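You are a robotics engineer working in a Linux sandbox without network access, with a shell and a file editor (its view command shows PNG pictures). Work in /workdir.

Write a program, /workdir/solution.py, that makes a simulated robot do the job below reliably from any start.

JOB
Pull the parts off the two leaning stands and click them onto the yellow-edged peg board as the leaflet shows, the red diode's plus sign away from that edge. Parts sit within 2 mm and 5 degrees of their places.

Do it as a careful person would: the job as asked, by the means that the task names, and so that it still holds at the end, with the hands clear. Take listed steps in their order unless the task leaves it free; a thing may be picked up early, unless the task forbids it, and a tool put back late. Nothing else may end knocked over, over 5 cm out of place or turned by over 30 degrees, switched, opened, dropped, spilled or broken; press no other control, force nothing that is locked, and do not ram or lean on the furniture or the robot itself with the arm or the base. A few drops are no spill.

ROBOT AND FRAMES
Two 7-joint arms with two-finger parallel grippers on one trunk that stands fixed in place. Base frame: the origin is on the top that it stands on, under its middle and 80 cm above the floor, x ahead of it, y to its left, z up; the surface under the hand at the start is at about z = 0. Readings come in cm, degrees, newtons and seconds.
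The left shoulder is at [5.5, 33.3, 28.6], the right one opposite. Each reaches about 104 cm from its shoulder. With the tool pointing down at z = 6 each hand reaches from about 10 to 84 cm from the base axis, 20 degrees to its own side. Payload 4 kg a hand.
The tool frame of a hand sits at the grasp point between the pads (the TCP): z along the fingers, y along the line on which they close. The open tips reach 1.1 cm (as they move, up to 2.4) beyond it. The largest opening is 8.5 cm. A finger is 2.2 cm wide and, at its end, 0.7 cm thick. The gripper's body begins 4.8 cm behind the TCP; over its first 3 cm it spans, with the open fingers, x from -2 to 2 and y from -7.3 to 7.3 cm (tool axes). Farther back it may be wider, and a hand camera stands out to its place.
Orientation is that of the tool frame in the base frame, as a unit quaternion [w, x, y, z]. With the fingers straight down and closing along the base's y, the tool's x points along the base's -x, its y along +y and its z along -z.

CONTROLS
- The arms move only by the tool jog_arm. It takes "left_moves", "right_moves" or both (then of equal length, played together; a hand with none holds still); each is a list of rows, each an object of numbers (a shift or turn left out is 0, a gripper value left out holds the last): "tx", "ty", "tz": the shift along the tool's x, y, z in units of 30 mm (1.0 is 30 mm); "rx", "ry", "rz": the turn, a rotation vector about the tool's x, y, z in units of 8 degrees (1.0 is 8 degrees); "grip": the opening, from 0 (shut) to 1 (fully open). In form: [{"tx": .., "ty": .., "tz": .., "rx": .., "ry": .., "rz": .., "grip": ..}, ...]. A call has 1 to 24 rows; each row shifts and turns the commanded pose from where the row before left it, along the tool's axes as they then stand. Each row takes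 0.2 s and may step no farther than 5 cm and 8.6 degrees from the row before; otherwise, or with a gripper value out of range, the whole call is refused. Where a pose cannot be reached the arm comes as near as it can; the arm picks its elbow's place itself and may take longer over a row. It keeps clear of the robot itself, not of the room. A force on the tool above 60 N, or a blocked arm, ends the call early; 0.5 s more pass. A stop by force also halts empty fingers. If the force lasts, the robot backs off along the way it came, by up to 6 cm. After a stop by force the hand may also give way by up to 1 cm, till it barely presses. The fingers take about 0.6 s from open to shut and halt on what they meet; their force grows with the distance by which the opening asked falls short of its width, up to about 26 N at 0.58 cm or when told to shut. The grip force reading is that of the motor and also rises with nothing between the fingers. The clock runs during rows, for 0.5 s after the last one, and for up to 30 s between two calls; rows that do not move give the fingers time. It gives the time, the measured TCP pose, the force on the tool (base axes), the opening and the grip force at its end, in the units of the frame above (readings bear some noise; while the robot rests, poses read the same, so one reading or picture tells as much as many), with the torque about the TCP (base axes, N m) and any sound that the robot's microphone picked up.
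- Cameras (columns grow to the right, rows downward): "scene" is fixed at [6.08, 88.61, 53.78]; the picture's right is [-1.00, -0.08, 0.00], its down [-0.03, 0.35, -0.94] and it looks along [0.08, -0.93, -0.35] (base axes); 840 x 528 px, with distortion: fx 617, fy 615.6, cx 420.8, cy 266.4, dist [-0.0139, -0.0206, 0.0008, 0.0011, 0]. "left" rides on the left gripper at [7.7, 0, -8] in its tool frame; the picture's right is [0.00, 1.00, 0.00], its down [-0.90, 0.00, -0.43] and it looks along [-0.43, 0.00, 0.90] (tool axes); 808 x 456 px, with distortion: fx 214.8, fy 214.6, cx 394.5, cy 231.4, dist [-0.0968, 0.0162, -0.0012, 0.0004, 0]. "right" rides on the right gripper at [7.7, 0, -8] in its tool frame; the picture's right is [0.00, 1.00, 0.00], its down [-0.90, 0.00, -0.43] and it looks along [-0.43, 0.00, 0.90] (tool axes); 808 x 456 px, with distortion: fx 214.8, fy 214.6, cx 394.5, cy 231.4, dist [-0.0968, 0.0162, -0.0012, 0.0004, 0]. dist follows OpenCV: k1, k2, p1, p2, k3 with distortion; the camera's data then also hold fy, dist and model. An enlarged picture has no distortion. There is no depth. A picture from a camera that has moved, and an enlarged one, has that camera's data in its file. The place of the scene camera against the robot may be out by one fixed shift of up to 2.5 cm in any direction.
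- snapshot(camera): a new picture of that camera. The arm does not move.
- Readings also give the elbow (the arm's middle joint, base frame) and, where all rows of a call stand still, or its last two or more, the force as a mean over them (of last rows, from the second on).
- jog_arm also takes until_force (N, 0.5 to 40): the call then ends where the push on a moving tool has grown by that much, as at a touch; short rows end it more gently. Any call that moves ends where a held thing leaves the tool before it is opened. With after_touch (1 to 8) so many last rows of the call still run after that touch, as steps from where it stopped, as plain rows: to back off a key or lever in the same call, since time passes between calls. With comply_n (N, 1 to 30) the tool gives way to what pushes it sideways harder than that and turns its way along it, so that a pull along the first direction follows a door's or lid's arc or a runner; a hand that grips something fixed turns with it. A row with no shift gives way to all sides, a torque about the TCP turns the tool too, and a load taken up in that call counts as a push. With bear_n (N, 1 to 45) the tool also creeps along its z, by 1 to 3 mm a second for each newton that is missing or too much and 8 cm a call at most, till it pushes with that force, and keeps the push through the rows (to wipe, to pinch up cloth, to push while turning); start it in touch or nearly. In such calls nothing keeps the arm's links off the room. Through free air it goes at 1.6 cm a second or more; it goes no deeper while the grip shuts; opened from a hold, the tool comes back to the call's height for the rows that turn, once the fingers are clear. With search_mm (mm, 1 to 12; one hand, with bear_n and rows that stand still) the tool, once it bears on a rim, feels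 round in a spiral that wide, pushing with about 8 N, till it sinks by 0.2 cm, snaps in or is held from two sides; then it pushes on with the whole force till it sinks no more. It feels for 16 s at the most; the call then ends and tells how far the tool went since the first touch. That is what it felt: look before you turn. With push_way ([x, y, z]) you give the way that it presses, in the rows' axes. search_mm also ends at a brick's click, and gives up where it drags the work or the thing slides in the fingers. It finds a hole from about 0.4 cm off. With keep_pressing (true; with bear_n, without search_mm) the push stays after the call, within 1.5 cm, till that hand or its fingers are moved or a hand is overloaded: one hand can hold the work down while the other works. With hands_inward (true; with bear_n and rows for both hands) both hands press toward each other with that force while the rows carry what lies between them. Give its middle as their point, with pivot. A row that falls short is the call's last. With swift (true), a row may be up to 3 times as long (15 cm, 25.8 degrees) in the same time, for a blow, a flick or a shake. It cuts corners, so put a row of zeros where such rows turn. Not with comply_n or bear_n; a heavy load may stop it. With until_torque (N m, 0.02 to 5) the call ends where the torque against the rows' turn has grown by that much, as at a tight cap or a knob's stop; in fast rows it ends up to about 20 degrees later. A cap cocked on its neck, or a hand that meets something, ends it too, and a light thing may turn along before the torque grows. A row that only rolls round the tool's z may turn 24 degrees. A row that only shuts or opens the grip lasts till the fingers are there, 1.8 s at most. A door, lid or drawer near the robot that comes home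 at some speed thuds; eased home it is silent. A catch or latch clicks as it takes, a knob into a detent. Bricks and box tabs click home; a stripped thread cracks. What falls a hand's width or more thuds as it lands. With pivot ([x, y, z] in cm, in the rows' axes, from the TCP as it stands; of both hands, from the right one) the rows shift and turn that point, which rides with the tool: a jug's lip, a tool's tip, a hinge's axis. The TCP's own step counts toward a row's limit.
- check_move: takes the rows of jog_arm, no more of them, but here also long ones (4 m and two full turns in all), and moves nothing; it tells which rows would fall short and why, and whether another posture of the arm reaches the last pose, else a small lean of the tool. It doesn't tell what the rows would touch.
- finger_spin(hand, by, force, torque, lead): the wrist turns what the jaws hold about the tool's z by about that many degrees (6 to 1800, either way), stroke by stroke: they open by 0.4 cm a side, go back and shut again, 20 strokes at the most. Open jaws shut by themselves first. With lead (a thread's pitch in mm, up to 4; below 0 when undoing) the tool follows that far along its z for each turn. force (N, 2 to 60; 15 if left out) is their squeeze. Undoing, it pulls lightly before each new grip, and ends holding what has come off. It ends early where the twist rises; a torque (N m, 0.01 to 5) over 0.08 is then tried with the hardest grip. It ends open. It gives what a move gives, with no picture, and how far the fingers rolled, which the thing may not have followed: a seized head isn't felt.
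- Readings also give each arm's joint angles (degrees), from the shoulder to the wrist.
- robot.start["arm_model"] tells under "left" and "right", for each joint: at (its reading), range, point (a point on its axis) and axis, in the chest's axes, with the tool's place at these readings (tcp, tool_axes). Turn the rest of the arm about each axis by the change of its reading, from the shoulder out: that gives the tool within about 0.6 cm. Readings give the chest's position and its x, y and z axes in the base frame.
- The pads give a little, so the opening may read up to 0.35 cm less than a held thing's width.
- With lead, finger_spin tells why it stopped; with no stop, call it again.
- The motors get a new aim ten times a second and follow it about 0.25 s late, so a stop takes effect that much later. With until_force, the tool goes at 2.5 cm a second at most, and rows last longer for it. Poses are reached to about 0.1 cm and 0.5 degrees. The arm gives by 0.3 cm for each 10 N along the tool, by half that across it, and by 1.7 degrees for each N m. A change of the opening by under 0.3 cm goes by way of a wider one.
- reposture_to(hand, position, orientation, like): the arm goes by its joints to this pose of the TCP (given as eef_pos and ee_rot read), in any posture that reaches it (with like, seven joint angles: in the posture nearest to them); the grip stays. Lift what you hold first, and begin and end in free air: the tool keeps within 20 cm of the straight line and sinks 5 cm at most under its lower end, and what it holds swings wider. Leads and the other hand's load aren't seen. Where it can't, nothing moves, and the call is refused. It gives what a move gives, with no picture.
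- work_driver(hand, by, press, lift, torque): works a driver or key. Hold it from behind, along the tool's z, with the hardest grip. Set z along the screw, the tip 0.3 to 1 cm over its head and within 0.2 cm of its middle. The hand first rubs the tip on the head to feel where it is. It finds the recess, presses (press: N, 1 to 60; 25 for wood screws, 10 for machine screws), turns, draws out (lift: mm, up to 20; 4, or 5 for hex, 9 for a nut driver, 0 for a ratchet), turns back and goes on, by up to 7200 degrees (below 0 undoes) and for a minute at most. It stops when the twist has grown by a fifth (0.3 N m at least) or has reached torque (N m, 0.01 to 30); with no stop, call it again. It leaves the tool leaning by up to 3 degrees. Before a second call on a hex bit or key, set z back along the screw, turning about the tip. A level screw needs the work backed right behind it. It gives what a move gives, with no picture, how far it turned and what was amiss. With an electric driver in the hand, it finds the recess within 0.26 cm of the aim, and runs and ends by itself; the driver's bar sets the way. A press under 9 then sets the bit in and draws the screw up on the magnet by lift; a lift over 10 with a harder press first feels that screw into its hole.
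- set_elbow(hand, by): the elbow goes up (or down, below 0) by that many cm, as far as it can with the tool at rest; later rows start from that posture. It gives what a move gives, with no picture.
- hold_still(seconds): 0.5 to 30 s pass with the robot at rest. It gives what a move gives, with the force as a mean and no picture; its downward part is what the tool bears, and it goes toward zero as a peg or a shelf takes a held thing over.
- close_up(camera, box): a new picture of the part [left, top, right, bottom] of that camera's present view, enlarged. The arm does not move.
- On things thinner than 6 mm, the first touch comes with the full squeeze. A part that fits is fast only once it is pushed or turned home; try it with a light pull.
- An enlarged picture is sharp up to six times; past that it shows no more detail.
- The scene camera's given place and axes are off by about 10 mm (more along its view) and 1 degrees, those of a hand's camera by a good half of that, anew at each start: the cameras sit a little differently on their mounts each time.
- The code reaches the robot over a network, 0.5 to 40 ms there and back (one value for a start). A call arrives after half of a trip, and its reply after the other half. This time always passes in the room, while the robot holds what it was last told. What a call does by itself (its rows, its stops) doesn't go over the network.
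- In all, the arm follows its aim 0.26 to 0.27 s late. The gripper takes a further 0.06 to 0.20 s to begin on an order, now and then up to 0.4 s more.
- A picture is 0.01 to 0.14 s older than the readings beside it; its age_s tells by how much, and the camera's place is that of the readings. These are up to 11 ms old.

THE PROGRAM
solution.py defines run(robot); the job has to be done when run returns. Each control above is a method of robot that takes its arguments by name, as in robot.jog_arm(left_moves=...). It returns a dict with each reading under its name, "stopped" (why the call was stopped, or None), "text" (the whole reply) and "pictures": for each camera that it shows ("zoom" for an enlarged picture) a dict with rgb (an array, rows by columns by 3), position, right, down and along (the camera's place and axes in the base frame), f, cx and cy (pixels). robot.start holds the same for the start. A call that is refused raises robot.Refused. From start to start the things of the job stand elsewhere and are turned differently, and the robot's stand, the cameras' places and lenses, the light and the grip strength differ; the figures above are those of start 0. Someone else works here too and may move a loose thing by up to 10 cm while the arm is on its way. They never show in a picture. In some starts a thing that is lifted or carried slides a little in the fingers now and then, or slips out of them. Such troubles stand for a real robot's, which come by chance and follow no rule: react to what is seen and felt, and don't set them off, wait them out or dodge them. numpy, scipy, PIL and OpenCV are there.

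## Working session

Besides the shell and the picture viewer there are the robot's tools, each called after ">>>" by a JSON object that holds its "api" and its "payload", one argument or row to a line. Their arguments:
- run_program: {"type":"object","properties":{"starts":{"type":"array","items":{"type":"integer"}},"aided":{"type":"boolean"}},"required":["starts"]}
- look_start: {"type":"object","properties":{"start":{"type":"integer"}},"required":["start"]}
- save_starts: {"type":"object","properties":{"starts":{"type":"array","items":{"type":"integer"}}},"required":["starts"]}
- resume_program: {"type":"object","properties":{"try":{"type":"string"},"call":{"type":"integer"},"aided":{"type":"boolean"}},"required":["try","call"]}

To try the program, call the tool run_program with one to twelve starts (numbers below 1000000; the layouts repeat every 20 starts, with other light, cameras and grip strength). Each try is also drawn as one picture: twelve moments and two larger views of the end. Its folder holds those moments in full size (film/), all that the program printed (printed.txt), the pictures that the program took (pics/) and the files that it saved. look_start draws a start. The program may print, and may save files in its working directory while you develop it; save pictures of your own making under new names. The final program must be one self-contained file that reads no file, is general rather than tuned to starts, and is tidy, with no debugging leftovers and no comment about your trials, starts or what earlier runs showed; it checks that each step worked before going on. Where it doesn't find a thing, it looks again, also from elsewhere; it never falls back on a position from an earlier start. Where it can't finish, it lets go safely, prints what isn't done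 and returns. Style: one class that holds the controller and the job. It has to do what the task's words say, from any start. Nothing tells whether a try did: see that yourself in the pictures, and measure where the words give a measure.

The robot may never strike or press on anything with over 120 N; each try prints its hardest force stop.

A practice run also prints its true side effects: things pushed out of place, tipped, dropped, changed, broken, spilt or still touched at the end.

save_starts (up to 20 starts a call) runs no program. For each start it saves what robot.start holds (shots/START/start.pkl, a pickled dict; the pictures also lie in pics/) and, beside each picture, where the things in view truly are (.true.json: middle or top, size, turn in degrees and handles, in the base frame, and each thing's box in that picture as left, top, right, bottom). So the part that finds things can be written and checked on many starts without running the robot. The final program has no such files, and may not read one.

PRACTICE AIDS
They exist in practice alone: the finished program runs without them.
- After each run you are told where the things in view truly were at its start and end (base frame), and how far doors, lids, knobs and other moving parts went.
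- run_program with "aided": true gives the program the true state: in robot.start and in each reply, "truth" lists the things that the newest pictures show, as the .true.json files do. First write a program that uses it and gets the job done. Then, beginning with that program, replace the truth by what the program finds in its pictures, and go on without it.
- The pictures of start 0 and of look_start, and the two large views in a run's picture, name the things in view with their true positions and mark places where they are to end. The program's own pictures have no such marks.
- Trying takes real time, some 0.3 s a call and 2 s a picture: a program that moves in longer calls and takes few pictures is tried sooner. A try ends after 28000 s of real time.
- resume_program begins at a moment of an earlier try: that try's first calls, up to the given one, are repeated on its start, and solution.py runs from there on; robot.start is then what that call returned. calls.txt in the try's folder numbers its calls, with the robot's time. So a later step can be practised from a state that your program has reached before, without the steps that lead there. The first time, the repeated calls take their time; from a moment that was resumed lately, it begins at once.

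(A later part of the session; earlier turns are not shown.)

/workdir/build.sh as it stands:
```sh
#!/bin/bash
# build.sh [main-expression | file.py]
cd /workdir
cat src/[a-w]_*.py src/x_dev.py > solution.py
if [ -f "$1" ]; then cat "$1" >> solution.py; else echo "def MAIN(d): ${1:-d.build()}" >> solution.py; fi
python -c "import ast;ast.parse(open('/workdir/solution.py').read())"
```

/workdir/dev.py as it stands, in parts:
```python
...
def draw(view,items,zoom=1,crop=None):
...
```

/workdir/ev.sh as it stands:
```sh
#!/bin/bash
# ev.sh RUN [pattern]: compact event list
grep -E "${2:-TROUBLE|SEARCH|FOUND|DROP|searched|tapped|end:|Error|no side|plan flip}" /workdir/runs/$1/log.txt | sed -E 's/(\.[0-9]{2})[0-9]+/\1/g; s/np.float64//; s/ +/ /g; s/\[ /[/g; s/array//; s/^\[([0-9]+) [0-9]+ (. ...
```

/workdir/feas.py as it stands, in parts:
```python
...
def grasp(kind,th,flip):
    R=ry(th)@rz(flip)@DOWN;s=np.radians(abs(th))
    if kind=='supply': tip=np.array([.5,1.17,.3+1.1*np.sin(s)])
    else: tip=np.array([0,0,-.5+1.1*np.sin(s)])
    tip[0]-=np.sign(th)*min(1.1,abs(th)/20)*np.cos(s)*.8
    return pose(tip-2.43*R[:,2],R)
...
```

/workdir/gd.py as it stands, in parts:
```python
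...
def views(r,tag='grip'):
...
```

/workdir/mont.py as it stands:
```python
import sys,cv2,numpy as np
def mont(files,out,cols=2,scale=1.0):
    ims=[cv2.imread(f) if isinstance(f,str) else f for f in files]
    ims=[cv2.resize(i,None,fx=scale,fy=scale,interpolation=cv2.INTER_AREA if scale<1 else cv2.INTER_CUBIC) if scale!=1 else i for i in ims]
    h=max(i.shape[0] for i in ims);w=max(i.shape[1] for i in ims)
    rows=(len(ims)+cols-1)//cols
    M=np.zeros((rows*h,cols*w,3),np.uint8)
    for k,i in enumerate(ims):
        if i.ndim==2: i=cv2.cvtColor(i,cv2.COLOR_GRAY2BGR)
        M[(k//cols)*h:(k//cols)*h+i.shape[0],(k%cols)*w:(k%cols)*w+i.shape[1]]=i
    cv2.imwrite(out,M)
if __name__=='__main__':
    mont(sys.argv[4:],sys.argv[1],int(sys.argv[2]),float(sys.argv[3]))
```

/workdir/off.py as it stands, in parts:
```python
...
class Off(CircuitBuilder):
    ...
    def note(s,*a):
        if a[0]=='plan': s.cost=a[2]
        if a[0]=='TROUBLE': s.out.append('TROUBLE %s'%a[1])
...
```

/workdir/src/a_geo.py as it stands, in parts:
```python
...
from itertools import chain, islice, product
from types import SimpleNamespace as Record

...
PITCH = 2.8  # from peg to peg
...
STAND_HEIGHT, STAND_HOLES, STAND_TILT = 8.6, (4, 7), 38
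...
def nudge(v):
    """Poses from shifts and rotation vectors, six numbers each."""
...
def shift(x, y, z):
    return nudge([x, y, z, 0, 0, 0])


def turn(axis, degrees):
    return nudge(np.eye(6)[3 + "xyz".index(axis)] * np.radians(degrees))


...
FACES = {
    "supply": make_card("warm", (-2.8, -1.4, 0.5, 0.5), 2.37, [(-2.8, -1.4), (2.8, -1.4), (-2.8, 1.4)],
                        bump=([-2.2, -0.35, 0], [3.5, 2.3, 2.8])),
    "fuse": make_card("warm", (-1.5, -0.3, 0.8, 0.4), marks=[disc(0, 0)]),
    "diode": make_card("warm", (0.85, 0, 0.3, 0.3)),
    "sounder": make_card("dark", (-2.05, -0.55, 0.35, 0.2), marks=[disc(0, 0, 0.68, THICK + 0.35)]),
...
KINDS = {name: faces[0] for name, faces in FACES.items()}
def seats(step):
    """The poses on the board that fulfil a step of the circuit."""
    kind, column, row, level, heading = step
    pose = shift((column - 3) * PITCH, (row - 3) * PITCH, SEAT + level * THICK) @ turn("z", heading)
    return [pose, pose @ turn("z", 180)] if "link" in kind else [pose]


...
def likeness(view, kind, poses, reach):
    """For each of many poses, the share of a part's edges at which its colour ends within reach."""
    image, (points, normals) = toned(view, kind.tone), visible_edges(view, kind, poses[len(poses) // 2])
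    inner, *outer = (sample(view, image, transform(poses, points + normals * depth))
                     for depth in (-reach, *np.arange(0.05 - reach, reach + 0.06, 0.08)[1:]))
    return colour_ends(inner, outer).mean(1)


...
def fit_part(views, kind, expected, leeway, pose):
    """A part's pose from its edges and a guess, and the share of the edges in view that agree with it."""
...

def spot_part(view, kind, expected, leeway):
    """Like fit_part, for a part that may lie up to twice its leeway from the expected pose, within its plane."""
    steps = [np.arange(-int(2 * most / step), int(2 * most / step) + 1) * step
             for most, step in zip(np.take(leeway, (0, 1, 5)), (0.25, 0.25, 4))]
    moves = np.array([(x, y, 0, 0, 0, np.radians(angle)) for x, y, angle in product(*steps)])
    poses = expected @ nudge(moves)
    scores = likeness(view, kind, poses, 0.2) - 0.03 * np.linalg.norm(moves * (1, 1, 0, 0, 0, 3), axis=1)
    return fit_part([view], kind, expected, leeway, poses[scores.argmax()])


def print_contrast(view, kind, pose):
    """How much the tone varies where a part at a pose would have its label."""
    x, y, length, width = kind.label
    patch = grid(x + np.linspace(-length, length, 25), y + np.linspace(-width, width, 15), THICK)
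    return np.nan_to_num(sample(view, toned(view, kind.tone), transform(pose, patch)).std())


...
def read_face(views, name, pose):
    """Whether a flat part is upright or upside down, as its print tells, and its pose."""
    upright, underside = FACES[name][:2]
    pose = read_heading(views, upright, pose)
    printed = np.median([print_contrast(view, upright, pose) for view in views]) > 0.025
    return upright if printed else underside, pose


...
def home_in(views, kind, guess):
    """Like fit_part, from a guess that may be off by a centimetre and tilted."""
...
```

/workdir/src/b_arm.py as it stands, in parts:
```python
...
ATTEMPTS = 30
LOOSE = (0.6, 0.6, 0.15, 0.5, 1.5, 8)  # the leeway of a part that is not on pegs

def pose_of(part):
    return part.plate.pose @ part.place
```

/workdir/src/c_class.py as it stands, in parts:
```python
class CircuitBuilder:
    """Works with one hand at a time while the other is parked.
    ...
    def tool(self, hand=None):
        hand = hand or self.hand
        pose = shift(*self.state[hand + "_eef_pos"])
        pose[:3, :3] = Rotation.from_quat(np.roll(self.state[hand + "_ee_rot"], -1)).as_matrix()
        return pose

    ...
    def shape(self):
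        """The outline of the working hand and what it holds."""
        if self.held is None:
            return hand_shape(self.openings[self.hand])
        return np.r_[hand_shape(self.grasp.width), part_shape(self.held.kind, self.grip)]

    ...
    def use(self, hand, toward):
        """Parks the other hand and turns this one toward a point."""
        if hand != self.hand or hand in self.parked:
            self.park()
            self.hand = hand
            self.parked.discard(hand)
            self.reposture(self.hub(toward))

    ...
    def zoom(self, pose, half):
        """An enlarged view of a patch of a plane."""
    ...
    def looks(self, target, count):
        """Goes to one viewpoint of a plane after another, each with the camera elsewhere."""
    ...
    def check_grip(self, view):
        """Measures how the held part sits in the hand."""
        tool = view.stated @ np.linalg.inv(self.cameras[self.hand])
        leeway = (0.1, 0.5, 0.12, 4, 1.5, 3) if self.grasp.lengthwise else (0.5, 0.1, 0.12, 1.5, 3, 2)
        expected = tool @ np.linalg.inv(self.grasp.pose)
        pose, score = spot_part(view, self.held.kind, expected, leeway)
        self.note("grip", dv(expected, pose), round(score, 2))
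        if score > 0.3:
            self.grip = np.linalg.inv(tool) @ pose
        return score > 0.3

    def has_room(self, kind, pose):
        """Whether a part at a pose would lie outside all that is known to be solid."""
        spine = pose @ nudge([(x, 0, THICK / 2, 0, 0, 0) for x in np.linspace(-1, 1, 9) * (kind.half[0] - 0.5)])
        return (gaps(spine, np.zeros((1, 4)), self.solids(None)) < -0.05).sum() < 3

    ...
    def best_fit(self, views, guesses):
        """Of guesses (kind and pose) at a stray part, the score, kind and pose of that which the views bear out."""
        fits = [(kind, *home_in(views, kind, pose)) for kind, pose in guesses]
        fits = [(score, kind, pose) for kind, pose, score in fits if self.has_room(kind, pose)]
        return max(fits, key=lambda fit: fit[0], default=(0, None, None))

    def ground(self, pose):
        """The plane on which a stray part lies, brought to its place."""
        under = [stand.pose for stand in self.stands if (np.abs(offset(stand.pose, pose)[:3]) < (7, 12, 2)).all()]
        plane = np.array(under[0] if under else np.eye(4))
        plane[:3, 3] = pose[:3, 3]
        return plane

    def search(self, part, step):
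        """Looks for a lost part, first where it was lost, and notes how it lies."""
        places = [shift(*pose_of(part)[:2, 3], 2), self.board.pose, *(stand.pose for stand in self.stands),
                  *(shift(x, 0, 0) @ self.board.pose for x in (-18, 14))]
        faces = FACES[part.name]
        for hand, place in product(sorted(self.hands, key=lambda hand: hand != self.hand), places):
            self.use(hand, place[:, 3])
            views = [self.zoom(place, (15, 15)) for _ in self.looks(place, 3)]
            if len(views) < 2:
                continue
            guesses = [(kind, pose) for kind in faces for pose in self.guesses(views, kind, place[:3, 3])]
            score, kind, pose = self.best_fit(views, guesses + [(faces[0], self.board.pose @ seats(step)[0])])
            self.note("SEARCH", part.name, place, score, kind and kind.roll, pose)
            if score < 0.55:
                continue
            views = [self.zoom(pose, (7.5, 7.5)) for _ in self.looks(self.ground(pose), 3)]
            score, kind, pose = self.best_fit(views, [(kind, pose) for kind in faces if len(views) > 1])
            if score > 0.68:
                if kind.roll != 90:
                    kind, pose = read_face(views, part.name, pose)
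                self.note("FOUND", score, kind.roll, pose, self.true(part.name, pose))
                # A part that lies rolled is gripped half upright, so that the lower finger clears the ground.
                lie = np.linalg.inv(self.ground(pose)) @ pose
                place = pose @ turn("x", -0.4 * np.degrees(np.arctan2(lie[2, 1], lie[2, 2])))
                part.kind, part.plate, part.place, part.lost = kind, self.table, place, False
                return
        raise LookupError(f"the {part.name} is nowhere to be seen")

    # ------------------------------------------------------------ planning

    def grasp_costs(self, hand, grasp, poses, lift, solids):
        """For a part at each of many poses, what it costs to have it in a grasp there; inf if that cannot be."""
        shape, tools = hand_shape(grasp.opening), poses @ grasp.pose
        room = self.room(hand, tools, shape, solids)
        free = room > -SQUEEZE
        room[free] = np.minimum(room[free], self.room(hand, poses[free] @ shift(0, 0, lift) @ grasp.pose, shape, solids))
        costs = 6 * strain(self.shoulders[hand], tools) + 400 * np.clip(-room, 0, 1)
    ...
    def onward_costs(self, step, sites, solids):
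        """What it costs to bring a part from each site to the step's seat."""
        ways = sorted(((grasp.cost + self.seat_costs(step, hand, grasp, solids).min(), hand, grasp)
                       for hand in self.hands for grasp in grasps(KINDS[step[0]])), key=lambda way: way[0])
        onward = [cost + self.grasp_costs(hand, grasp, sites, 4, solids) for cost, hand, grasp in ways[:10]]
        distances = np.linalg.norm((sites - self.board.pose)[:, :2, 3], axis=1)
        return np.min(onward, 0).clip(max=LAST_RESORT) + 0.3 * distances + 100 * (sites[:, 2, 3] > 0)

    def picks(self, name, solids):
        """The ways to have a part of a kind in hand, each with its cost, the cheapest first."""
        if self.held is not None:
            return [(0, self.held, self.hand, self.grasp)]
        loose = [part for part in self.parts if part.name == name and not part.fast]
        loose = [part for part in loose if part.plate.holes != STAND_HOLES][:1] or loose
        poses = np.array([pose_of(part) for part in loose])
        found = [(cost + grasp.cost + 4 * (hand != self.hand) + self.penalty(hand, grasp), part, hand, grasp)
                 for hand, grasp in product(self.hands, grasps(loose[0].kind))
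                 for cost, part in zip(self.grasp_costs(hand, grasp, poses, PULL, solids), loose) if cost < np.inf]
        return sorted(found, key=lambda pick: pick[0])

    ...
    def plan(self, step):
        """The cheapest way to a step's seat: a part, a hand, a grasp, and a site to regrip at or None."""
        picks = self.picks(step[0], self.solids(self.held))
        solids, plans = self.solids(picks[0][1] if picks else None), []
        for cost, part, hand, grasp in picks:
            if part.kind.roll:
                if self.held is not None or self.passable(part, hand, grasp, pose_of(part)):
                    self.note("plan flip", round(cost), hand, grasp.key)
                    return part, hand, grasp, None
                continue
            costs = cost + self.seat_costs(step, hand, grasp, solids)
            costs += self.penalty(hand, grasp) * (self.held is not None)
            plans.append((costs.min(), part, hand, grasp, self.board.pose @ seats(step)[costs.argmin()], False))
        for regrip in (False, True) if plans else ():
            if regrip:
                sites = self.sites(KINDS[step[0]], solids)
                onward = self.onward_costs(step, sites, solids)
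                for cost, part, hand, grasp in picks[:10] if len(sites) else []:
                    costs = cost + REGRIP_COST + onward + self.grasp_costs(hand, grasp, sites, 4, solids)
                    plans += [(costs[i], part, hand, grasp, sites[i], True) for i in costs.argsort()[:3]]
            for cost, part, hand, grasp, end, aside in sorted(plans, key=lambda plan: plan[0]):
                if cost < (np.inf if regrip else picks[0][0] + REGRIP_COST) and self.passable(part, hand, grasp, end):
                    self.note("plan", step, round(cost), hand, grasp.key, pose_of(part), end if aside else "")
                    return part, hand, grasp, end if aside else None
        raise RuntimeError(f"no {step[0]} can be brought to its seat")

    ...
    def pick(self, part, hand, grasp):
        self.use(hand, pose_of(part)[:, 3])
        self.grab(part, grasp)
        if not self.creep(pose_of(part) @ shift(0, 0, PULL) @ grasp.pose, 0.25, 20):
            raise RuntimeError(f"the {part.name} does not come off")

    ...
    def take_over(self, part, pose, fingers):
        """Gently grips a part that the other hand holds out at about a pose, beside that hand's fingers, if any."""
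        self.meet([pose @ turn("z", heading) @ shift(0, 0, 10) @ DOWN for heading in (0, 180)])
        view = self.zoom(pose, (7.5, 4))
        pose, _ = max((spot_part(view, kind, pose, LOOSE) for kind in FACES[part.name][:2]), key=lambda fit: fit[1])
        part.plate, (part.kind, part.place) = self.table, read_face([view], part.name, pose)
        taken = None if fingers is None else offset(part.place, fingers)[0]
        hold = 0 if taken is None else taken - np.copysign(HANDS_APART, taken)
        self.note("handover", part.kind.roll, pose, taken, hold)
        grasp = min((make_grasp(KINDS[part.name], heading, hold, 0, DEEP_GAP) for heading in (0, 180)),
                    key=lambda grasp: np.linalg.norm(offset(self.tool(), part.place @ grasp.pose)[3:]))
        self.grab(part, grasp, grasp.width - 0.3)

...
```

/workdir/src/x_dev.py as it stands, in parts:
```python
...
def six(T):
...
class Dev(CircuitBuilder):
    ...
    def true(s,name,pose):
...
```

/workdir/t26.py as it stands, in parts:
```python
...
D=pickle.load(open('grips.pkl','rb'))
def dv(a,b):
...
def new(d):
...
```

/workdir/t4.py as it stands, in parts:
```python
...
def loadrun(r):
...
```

```bash
cd /workdir && cat t4.py | head -30; cat t24.py; ls cs | head -30; ./ev.sh 033_start103 'TROUBLE|SEARCH|FOUND|plan flip' 150 | tail -22; cat e5.py e6.py e8.py
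```

```text
from dev import *
def loadrun(r):
    L=pickle.load(open(glob.glob(f'/workdir/runs/{r}/log.pkl')[0],'rb'))
    L['views']=[Record(**v,grey=v['rgb'].mean(2,dtype=np.float32),tones={}) for v in L['views']]
    return L
SRC=[('supply',1,.5,1),('fuse',1,4,1),('short link',1,3,3.5),('sounder',1,0,6),('resistor',1,2,6),('diode',1,4,6),('long link',0,0,2),('long link',0,2,2),('medium link',0,4,1),('short link',0,4,3.5),('medium link',0,0,6),('medium link',0,2,6),('medium link',0,4,6)]
def src_place(c,r): return shift((c-2)*PITCH,(r-3.5)*PITCH,SEAT)@turn('z',90)
def standviews(pat='021_*'):
    for r in sorted(glob.glob('/workdir/runs/'+pat)):
        L=loadrun(os.path.basename(r))
        for v in [v for v in L['views'] if v.tag=='survey'][:-1]:
            for S in L['stands']:
                c=project(v,S[None,:3,3])[0]
                if np.abs(c-[404,228]).max()<130:
                    f=find_plate(v,S,STAND_HOLES)
                    if f: yield r[-7:],v,f.pose,int(S[1,3]>L['board'][1,3])
from t4 import *
def show(r,ns,out='v/a.png',cols=3,size=(620,440),extra=None):
    L=loadrun(r);ims=[]
    for v in L['views']:
        if v.n in ns:
            items=[(n,p,(0,0,255)) for n,p in v.parts]
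            if v.held: items.append((v.held,v.stated@np.linalg.inv(v.camera)@v.grip,(255,0,255)))
            im=draw(v,items);k=min(size[0]/im.shape[1],size[1]/im.shape[0]);im=cv2.resize(im,None,fx=k,fy=k,interpolation=cv2.INTER_AREA)
            cv2.putText(im,'%d %s'%(v.n,v.tag),(5,20),0,.6,(0,255,255),2);ims.append(im)
    mont(ims,out,cols)
if __name__=='__main__':
    if len(sys.argv)==2: print([(v.n,v.tag) for v in loadrun(sys.argv[1])['views']])
    else: show(sys.argv[1],list(map(int,sys.argv[2:])))
0.pkl
1.pkl
10.pkl
11.pkl
12.pkl
13.pkl
14.pkl
15.pkl
16.pkl
17.pkl
18.pkl
19.pkl
2.pkl
20.pkl
21.pkl
22.pkl
23.pkl
24.pkl
25.pkl
26.pkl
27.pkl
28.pkl
29.pkl
3.pkl
30.pkl
31.pkl
32.pkl
33.pkl
34.pkl
35.pkl
98l TROUBLE RuntimeError('the left hand finds no way to [19.7 37. 5.6]')
107l TROUBLE RuntimeError('the board is not where it was')
152l TROUBLE RuntimeError('the supply does not go into its seat')
333l TROUBLE RuntimeError('the board is not where it was')
413l TROUBLE RuntimeError('the long link has slipped out of the fingers')
433l SEARCH long link 0.56 0 [33.69 21.6 1.79 54.09 -3.63 5.73]
465l SEARCH long link 0.55 0 [33.84 21.54 1.8 -125.89 3.49 7.42]
501l SEARCH long link 0.21 90 [40.81 35.95 17.11 -94.11 3.94 64.09]
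522l SEARCH long link 0.26 90 [42.82 18.44 15.11 50.21 20.04 -57.91]
539l SEARCH long link 0.0 0 [37.53 36.68 5.07 -15.15 51.03 -1.08]
554l SEARCH long link 0.49 0 [33.84 21.48 1.77 -125.76 3.07 2.72]
576r SEARCH long link 0.52 0 [33.76 21.61 1.78 -126.94 3.64 -0.83]
591r SEARCH long link 0.64 0 [33.67 21.68 1.76 -126.66 3.5 -0.86]
623r SEARCH long link 0.19 90 [43.65 40.88 19.1 -85.51 15.19 55.9 ]
638r SEARCH long link 0.41 0 [35.54 23.88 1.96 53.12 -3.9 -0.85]
654r SEARCH long link 0.07 0 [38.12 36.96 3.67 -26.54 35.22 41.77]
671r SEARCH long link 0.64 0 [33.7 21.78 1.73 53.37 -3.59 0.78]
class Drop(Dev):
    P=0.5
    def do_step(s,step):
        if not hasattr(s,'rng'): s.rng=np.random.default_rng(int(s.board.pose[0,3]*1000))
        s.due=s.rng.uniform()<s.P; s.when=s.rng.choice([0,1,1,1,2])
        super().do_step(step)
    def jog(s,poses,trust=0.25,**o):
        f=sys._getframe(1)
        if s.held is not None and getattr(s,'due',0) and f.f_code.co_name=='follow' and f.f_locals['index']>=s.when:
            s.due=False
            rows=rows_through(s.aims[s.hand],poses[:s.rng.integers(len(poses))+1])
            for r in rows[-2:]: r['grip']=min(1,(s.grasp.width+1.2)/8.5)
            for i in range(0,len(rows),24): s.state=s.robot.jog_arm(**{s.hand+'_moves':rows[i:i+24]})
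            s.note('DROP',s.held.name,s.tool()@s.grip)
            s.send([{'grip':0},{},{},{}])
        return super().jog(poses,trust,**o)
def MAIN(d):
    d.__class__=Drop
    d.build()
class Flip(Dev):
    def do_step(s,step):
        i=CIRCUIT.index(step);name=step[0]
        try:
            if i in (5,6,9,12): s.side(step)
            elif i in (1,2,4,8,11): s.flip(step)
        except (RuntimeError,ValueError,s.robot.Refused) as e:
            s.note('PRELUDE TROUBLE',e)
            if s.held is not None: s.held.kind=KINDS[name] if s.hand==s.first else s.held.kind
            s.attempt(s.recover)
        super().do_step(step)
    def flip(s,step):
        s.failures=Counter()
        _,part,hand,g=s.picks(step[0],s.solids(None))[0];s.first=hand
        s.pick(part,hand,g);part.kind=FACES[part.name][1]
        s.hand_over()
        solids=s.solids(part);sites=s.sites(part.kind,solids)@shift(0,0,.4)
        c=s.grasp_costs(s.hand,s.grasp,sites,4,solids)+np.random.default_rng(s.robot.n).uniform(0,15,len(sites))
        s.put_down(sites[c.argmin()]);s.approach(s.aims[s.hand],4);part.lost=True;s.note('DROP flipped',part.name,pose_of(part))
    def side(s,step):
        s.failures=Counter()
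        for _,part,hand,g in s.picks(step[0],s.solids(None)):
            if g.lengthwise and abs(g.tilt)>30:
                solids=s.solids(part);sites=s.sites(part.kind,solids);sites=sites[sites[:,2,3]==0]
                sites=np.concatenate([sites@shift(0,0,1.25)@turn('x',a) for a in(88,-88)])
                c=s.grasp_costs(hand,g,sites,0,solids)+np.random.default_rng(s.robot.n).uniform(0,15,len(sites))
                if np.isfinite(c.min()): break
        else: return s.note('no side')
        s.first=hand;s.pick(part,hand,g);site=sites[c.argmin()]
        up=lambda h:shift(0,0,h)@site@np.linalg.inv(s.grip)
        s.approach(up(1),3);s.close_in(up(1));s.creep(up(-.6),.15,3);s.release(s.table,site);s.approach(s.aims[s.hand],4);part.lost=True;s.note('DROP side',part.name,site)
def MAIN(d):
    d.__class__=Flip
    d.build()
class Moved(Dev):
    def press_on(s,step):
        if not hasattr(s,'rng'): s.rng=np.random.default_rng(int(s.board.pose[0,3]*1000))
        if s.rng.uniform()<.15:
            d=s.rng.uniform(-1,1,3)*(8,2.5,12)
            s.board.pose=shift(d[0],d[1],0)@s.board.pose@turn('z',d[2]);s.note('DROP board belief',d)
        super().press_on(step)
def MAIN(d):
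    d.__class__=Moved
    d.build()
```

```bash
cd /workdir && python t24.py 033_start103 | cut -c1-1500; ./ev.sh 033_start103 'TROUBLE|SEARCH|FOUND|plan flip' 150 | wc -l; ls runs/033_start103 runs/033_start103/film | head -40
```

```text
[(90, 'check_part'), (101, 'find_board'), (102, 'find_board'), (107, 'press_on'), (110, 'find_board'), (111, 'find_board'), (144, 'press_on'), (147, 'press_on'), (155, 'find_board'), (333, 'press_on'), (336, 'find_board'), (337, 'find_board'), (403, 'check_part'), (417, 'find_board'), (418, 'find_board')]
17
runs/033_start103:
calls.txt
film
film.png
log.pkl
log.txt
pics
printed.txt
solution.py

runs/033_start103/film:
00_0s.png
01_41s.png
02_79s.png
03_148s.png
04_205s.png
05_289s.png
06_401s.png
07_555s.png
08_744s.png
09_927s.png
10_1083s.png
11_1222s.png
```

```bash
cd /workdir && cat dev.py | head -50; grep -nE "SEARCH|follow" runs/033_start103/log.txt | awk -F'[][ ]+' '$2>=415 && $2<=600' | cut -c1-110 | head -50; grep close_up runs/033_start103/calls.txt | awk '$1>415 && $1<600{printf $1" "}'
```

```text
import pickle,glob,json,sys,os,time
src=''.join(open(f).read() for f in sorted(glob.glob('/workdir/src/[a-w]_*.py')))
exec(compile(src,'core','exec'))
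from mont import mont
np.set_printoptions(precision=2,suppress=True,linewidth=200)
def mkview(pic,mount=np.eye(4)): return make_view(pic,mount)
def draw(view,items,zoom=1,crop=None):
    im=cv2.resize(view.rgb[...,::-1],None,fx=zoom,fy=zoom,interpolation=cv2.INTER_CUBIC)
    allp=[]
    for it in items:
        if it[0] in KINDS: P=transform(it[1],visible_edges(view,KINDS[it[0]],it[1])[0])
        else: P=transform(it[1],lattice(*it[0]).reshape(-1,3))
        px=(project(view,P)+.5)*zoom-.5;allp.append(px)
        for p in px:
            if abs(p).max()<1e4: cv2.circle(im,tuple(np.round(p*8).astype(int)),10 if it[0] in KINDS else 20,it[2] if len(it)>2 else (0,0,255),-1,cv2.LINE_AA,3)
    if crop:
        p=np.concatenate(allp);a=np.maximum(p.min(0)-crop,0).astype(int);b=(p.max(0)+crop).astype(int);im=im[a[1]:b[1],a[0]:b[0]]
    return im
def six(T): 
    return np.r_[T[:3,3],Rotation.from_matrix(T[:3,:3]).as_euler('ZYX',degrees=True)]
def dv(a,b):
    v=offset(a,b);return np.r_[v[:3],np.degrees(v[3:])]
179:[416 636 l] follow travel [  27.25   19.19   19.83 -141.71    9.56 -173.87] [ 26  -4 -16 134  11  42  92] 
180:[422 640 l] follow travel [  33.15   26.64   24.01 -120.      0.    180.  ] [ 14   1   1 119   0  60 107] 
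181:[427 644 l] follow travel [  27.52   15.29   24.84 -152.19   28.88  171.5 ] [ 44   9 -29 119  32  72  62] 
182:[432 650 l] follow travel [ 34.39  23.75  24.45 -33.69  25.66 163.9 ] [12 24  1 95 -6 90 20] [-0.12  0.09 
183:[433 650 l] SEARCH long link [29.26 19.86  2.    0.    0.    0.  ] 0.563265306122449 0 [33.69 21.6   1.79 
184:[437 671 l] follow travel [ 26.9  25.5  23.8 -30.    0.  180. ] [ 17  -7  -2 127   0  60  11] [-0.06  0.02
185:[442 676 l] follow travel [ 35.42  26.17  24.63  27.81  28.88 171.5 ] [  3  19  12 103 -21  83 -14] [0.08 
186:[448 684 l] follow travel [  29.08   19.89   24.62 -117.81   28.88 -171.5 ] [ 39   4 -26 124  33  67  39] 
187:[453 693 l] follow travel [ 29.01  39.38  23.16 -68.26  -0.01 179.78] [ 10  -5  24 126   2  59  81] [ 0.07
188:[458 699 l] follow travel [  35.04   26.48   23.6  -131.99   25.46  163.8 ] [ 37  14  -2 114  27  72  76] 
189:[464 711 l] follow travel [  36.55   36.65   23.57  115.54   25.65 -163.66] [ -8  18  28 110 -30  79 -62] 
190:[465 711 l] SEARCH long link [ 31.85  32.08   1.15 -98.26  -0.12  -0.18] 0.5525210084033614 0 [  33.84   2
191:[469 741 l] follow travel [ 29.95  14.76  23.81  60.     0.   180.  ] [ 34   4  -3 116   0  60 -97] [-0.1 
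192:[474 746 l] follow travel [  37.77   26.69   24.24  123.69   25.66 -163.9 ] [  2  11  22 117 -35  69 -83] 
193:[480 758 l] follow travel [  32.1    16.97   24.64 -152.19   28.88  171.5 ] [ 42   9 -21 119  35  67  70] 
194:[481 758 l] follow travel [  25.82   54.23   30.8   178.66   37.98 -179.5 ] False False
195:[485 774 l] follow rise [ 40.96  11.55  32.   -31.54   0.   180.  ] [29 14 -3 88  1 78 -1] [-0.02  0.14 -0
197:[490 784 l] follow travel [  25.82   54.23   30.8   178.66   37.98 -179.5 ] [-68  -9  18 127 -40  65 -74] 
198:[495 790 l] follow travel [ 29.93  46.26  30.49  88.36   0.39 172.02] [-44  -8  -8 115  -7  68 -49] [-0.  
199:[500 794 l] follow travel [ 19.2   58.6   26.73  68.74  23.58 137.82] [-85  24  12 105 -31  94  30] [-0.1 
200:[501 794 l] SEARCH long link [ 33.19  53.85   8.64 -91.64  -0.39  37.98] 0.21416083916083914 90 [ 40.81  3
201:[501 794 l] follow travel [  25.91    9.08   30.83 -173.73   38.11 -179.6 ] False False
202:[505 818 l] follow rise [ 24.76  69.47  32.    62.81   0.   180.  ] [-57  14   8  88  -2  78   2] [ 0.07 -
204:[510 829 l] follow travel [  25.91    9.08   30.83 -173.73   38.11 -179.6 ] [ 62  -2 -25 121  41  68  69] 
205:[516 838 l] follow travel [ 22.52   8.68  29.38   6.07  -8.11 179.68] [ 42  -2 -20 112   7  67 -71] [-0.04
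206:[521 843 l] follow travel [  17.      2.91   23.95  -42.6     1.61 -133.19] [ 82  33 -18  95  31  97 -67] 
207:[522 843 l] SEARCH long link [ 33.31   9.72   8.69 -83.97  -0.31  38.11] 0.26523297491039427 90 [ 42.82  1
208:[526 865 l] follow travel [  12.46   21.46   21.9    51.24   -3.65 -165.39] [  56   -6   -1  132   -1   68
209:[532 872 l] follow travel [  20.92   33.06   23.39  142.62    7.33 -166.74] [   8  -15   26  134   -8   66
210:[538 885 l] follow travel [  17.04   26.48   23.6  -131.99   25.46  163.8 ] [ 74  -1   7 131  15  77  54] 
211:[539 885 l] SEARCH long link [ 13.85  32.08   1.15 -98.26  -0.12  -0.18] 0.0 0 [ 37.53  36.68   5.07 -15.1
212:[543 899 l] follow travel [ 43.01  39.38  23.16 -68.26  -0.01 179.78] [ 17  15  34 106 -10  62  89] [-0.06
213:[548 904 l] follow travel [  49.04   26.48   23.6  -131.99   25.46  163.8 ] [43 28 22 94 20 70 98] [-0.   
214:[553 915 l] follow travel [ 41.65  34.49  24.   109.67  28.9  171.75] [ -6   7  24 122 -41  56 -57] [-0.01
215:[554 915 l] SEARCH long link [ 45.85  32.08   1.15 -98.26  -0.12  -0.18] 0.49800796812749 0 [  33.84   21.
216:[558 932 l] follow rise [ 46.98  34.71  32.     2.39   0.   180.  ] [ 5 14  9 88 -2 78  2] [ 0.03 -0.05  0
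219:[564 946 r] follow travel [ 25.33  13.23  24.01  60.     0.   180.  ] [66 29 -2 80  1 71 -8] [-0.09  0.02 
220:[569 950 r] follow travel [ 21.53  13.14  22.95 116.57  14.48 153.43] [86 27 -5 94 36 65 12] [-0.02  0.07 
221:[575 958 r] follow travel [  22.63   12.26   23.03  -26.57   14.48 -153.43] [ 62  13   2 116 -33  28 -64] 
222:[576 958 r] SEARCH long link [29.26 19.86  2.    0.    0.    0.  ] 0.520746887966805 0 [  33.76   21.61   
223:[580 980 r] follow travel [  23.92   23.83   21.47   20.89   -7.22 -166.95] [ 73  33   4  80  -6  52 -45] 
224:[585 984 r] follow travel [ 25.09  25.32  22.42  81.74   0.12 165.18] [78 45 -2 56 17 79 -1] [ 0.03 -0.03 
225:[590 991 r] follow travel [  33.11   27.34   23.95  -36.17   28.99 -171.72] [ 55  45   4  59 -34  71 -80] 
226:[591 991 r] SEARCH long link [ 31.85  32.08   1.15 -98.26  -0.12  -0.18] 0.6437246963562753 0 [  33.67   2
227:[595 1023 r] follow travel [ 25.96  21.77  23.77  -0.     0.   180.  ] [ 74  40   9  61  -6  79 -66] [0.06
418 423 428 433 438 443 449 454 459 465 470 475 481 491 496 501 511 517 522 527 533 539 544 549 554 565 570 576 581 586 591 596 
```

```bash
cd /workdir && cat > t27.py <<'E'
from gd import *
get,lines,calls=views('033_start103')
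L=loadrun('033_start103')
V=[get(n,'r') for n in (581,586,591)]
p0=shift(33.67,21.68,1.76)@turn('z',-126.66)@turn('y',3.5)
class S: start=L['start']
b=CircuitBuilder(S);b.board.pose=L['board'];b.stands=[Record(pose=p,holes=STAND_HOLES) for p in L['stands']];b.leaflet=L['leaflet']
b.parts=[Record(name=n,kind=KINDS[n],plate=b.table,place=p,lost=False) for n,p in L['views'][-1].parts if not(n=='long link' and abs(p[0,3]-30)<0)]
items=[]
for dx in (-2.8,0,2.8):
  for k in FACES['long link']:
    t=time.time();p,s=home_in(V,k,p0@shift(dx,0,0));print(dx,k.roll,six(p),round(s,2),b.has_room(k,p),round(time.time()-t,1))
    if k.roll==0: items.append(('long link',p,[(0,0,255),(255,0,0),(0,255,255)][len(items)]))
ims=[draw(v,items[::2],2,60) for v in V]
mont([cv2.resize(i,(520,int(520*i.shape[0]/i.shape[1]))) for i in ims],'v/a.png',3)
E
python t27.py
```

```text
-2.8 0 [  35.36   23.92    2.05 -127.01    5.23   -1.44] 0.46 True 3.0
-2.8 180 [  35.36   23.92    2.05 -127.01    5.23   -1.44] 0.46 True 2.2
-2.8 90 [  33.29   20.8     0.73 -126.21    2.47   -8.03] 0.28 False 1.6
0 0 [  33.68   21.68    1.77 -126.68    3.56   -0.85] 0.64 True 2.0
0 180 [  33.68   21.68    1.77 -126.68    3.56   -0.85] 0.64 True 2.2
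0 90 [  32.92   20.36    0.75 -126.34    2.3    -9.62] 0.29 False 1.5
2.8 0 [  32.02   19.45    1.6  -126.68    3.66   -0.88] 0.76 True 2.1
2.8 180 [  32.02   19.45    1.6  -126.68    3.66   -0.88] 0.76 True 2.1
2.8 90 [  31.79   19.52    1.07 -126.63    3.13  -24.6 ] 0.37 False 1.6
```

View /workdir/v/a.png

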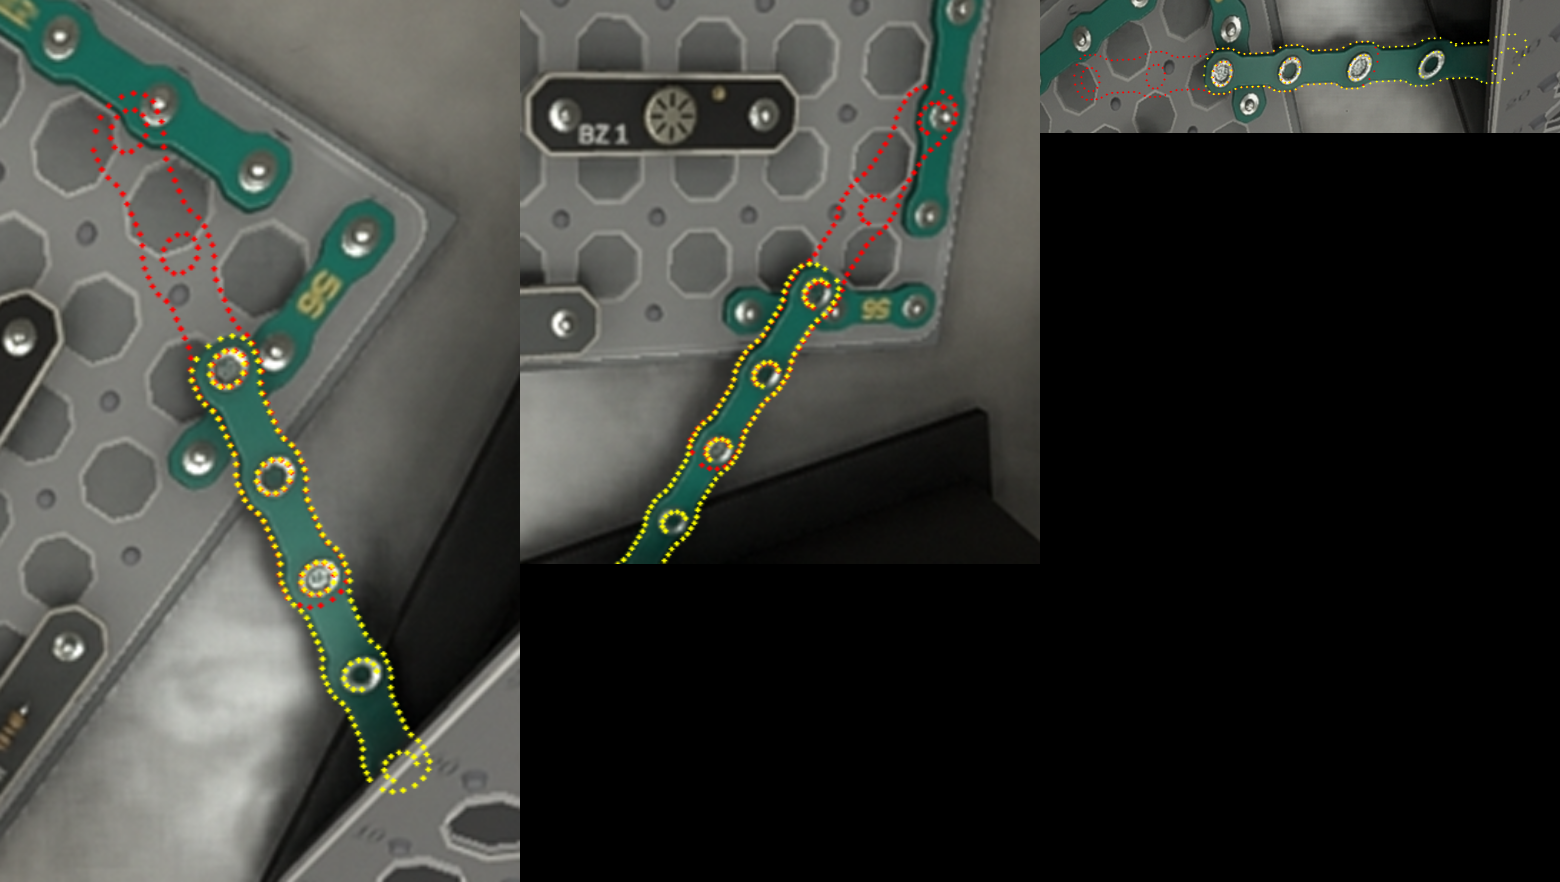

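```bash
cd /workdir && cp -r src src_bak2 && python - <<'E'
import re
p='src/a_geo.py';s=open(p).read()
a=s.index('def spot_part');b=s.index('def print_contrast')
s=s[:a]+'''def spot_part(view, kind, expected, leeway, free=(0, 1, 5)):
    """Like fit_part, for a part that may be well off the expected pose in the free ones of its six ways to move."""
    steps = np.array([0.2, 0.2, 0.15, 3, 3, 3])
    counts = np.where(np.isin(range(6), free), 2.6 * np.array(leeway) // steps, 0)
    moves = np.array(list(product(*(np.arange(-count, count + 1) for count in counts)))) * steps
    poses = expected @ nudge(np.c_[moves[:, :3], np.radians(moves[:, 3:])])
    scores = sum(likeness(view, kind, poses, reach) for reach in (0.2, 0.1))
    likeliest = poses[np.argsort(scores - 0.03 * np.linalg.norm(moves / leeway, axis=1))[-4:]]
    return max((fit_part([view], kind, expected, leeway, pose) for pose in (expected, *likeliest)), key=itemgetter(1))


'''+s[b:]
s=s.replace("from types import","from operator import itemgetter\nfrom types import")
open(p,'w').write(s)

p='src/c_class.py';s=open(p).read()
s=s.replace('''        leeway = (0.1, 0.5, 0.12, 4, 1.5, 3) if self.grasp.lengthwise else (0.5, 0.1, 0.12, 1.5, 3, 2)
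        expected = tool @ np.linalg.inv(self.grasp.pose)
        pose, score = spot_part(view, self.held.kind, expected, leeway)
''','''        expected = tool @ np.linalg.inv(self.grasp.pose)
        if self.grasp.lengthwise:
            pose, score = spot_part(view, self.held.kind, expected, (0.1, 0.5, 0.25, 5, 1.5, 2), (1, 2, 3))
        else:
            pose, score = spot_part(view, self.held.kind, expected, (0.5, 0.1, 0.25, 1.5, 4, 1.5), (0, 2, 4))
''')
a=s.index('    def search(self');b=s.index('    # ------------------------------------------------------------ planning')
s=s[:a]+'''    def look_for(self, step, place):
        """Looks round a place for the step's stray part, then closely; returns its score, kind and pose."""
        faces = FACES[step[0]]
        views = [self.zoom(place, (15, 15)) for _ in self.looks(place, 3)]
        if len(views) < 2:
            return UNSEEN
        guesses = [(kind, pose) for kind in faces for pose in self.guesses(views, kind, place[:3, 3])]
        score, kind, pose = self.best_fit(views, guesses + [(faces[0], self.board.pose @ seats(step)[0])])
        self.note("SEARCH", step[0], place, score, kind and kind.roll, pose)
        if score < 0.45:
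            return UNSEEN
        views = [self.zoom(pose, (faces[0].half[0] + 4, 7.5)) for _ in self.looks(self.ground(pose), 3)]
        if len(views) < 2:
            return UNSEEN
        score, kind, pose = self.best_fit(views, product(faces, [pose @ shift(x, 0, 0) for x in (0, PITCH, -PITCH)]))
        if score and kind.roll != 90:
            kind, pose = read_face(views, step[0], pose)
        return score, kind, pose

    def search(self, part, step):
        """Looks for a lost part, first where it was lost, and notes how it lies."""
        places = [shift(*pose_of(part)[:2, 3], 2), self.board.pose, *(stand.pose for stand in self.stands),
                  *(shift(x, 0, 0) @ self.board.pose for x in (-18, 14))]
        best = UNSEEN
        for hand, place in product(sorted(self.hands, key=lambda hand: hand != self.hand), places):
            self.use(hand, place[:, 3])
            best = max(best, self.look_for(step, place), key=itemgetter(0))
            if best[0] > 0.68:
                break
        score, kind, pose = best
        if score < 0.5:
            raise LookupError(f"the {part.name} is nowhere to be seen")
        self.note("FOUND", score, kind.roll, pose, self.true(part.name, pose))
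        # A part that lies rolled is gripped half upright, so that the lower finger clears the ground.
        lie = np.linalg.inv(self.ground(pose)) @ pose
        part.place = pose @ turn("x", -0.4 * np.degrees(np.arctan2(lie[2, 1], lie[2, 2])))
        part.kind, part.plate, part.lost = kind, self.table, False

'''+s[b:]
s=s.replace("return max(fits, key=lambda fit: fit[0], default=(0, None, None))","return max(fits, key=itemgetter(0), default=UNSEEN)")
s=s.replace("key=lambda fit: fit[1])","key=itemgetter(1))").replace("key=lambda way: way[0]","key=itemgetter(0)").replace("key=lambda pick: pick[0]","key=itemgetter(0)").replace("key=lambda plan: plan[0]","key=itemgetter(0)")
open(p,'w').write(s)
p='src/b_arm.py';s=open(p).read()
s=s.replace("LOOSE = (0.6","UNSEEN = (0, None, None)  # the score, kind and pose of a part that isn't found\nLOOSE = (0.6")
open(p,'w').write(s)
E
cat > t28.py <<'E'
from t26 import *
N=[];M=[]
for i,d in enumerate(D[::3]):
    d.e=d.view.tool@np.linalg.inv(d.grasp.pose)
    t=time.time()
    p,s=spot_part(d.view,KINDS[d.name],d.e,*(((0.1, 0.5, 0.25, 5, 1.5, 2), (1, 2, 3)) if d.grasp.lengthwise else ((0.5, 0.1, 0.25, 1.5, 4, 1.5), (0, 2, 4))));t=time.time()-t
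    q,u=new(d);N.append(np.abs(dv(p,q)).max());M.append(t);d.view.tones={}
print(np.max(N),np.mean(M))
E
python t28.py; cat f0.txt | grep -cE "FAIL|TROUBLE"; wc -l f0.txt
```

```text
0.0 0.18259796662764116
0
15 f0.txt
```

```bash
cd /workdir && ./build.sh && cat f0.txt | awk '{print $1, $(NF-1), $NF}' | tr '\n' ';'
```

```text
0 21 30s;1 32 43s;2 21 29s;3 21 30s;4 32 47s;5 26 36s;6 18 28s;7 20 29s;8 21 33s;9 21 37s;10 21 23s;11 23 35s;12 25 33s;13 18 27s;14 23 38s;
```

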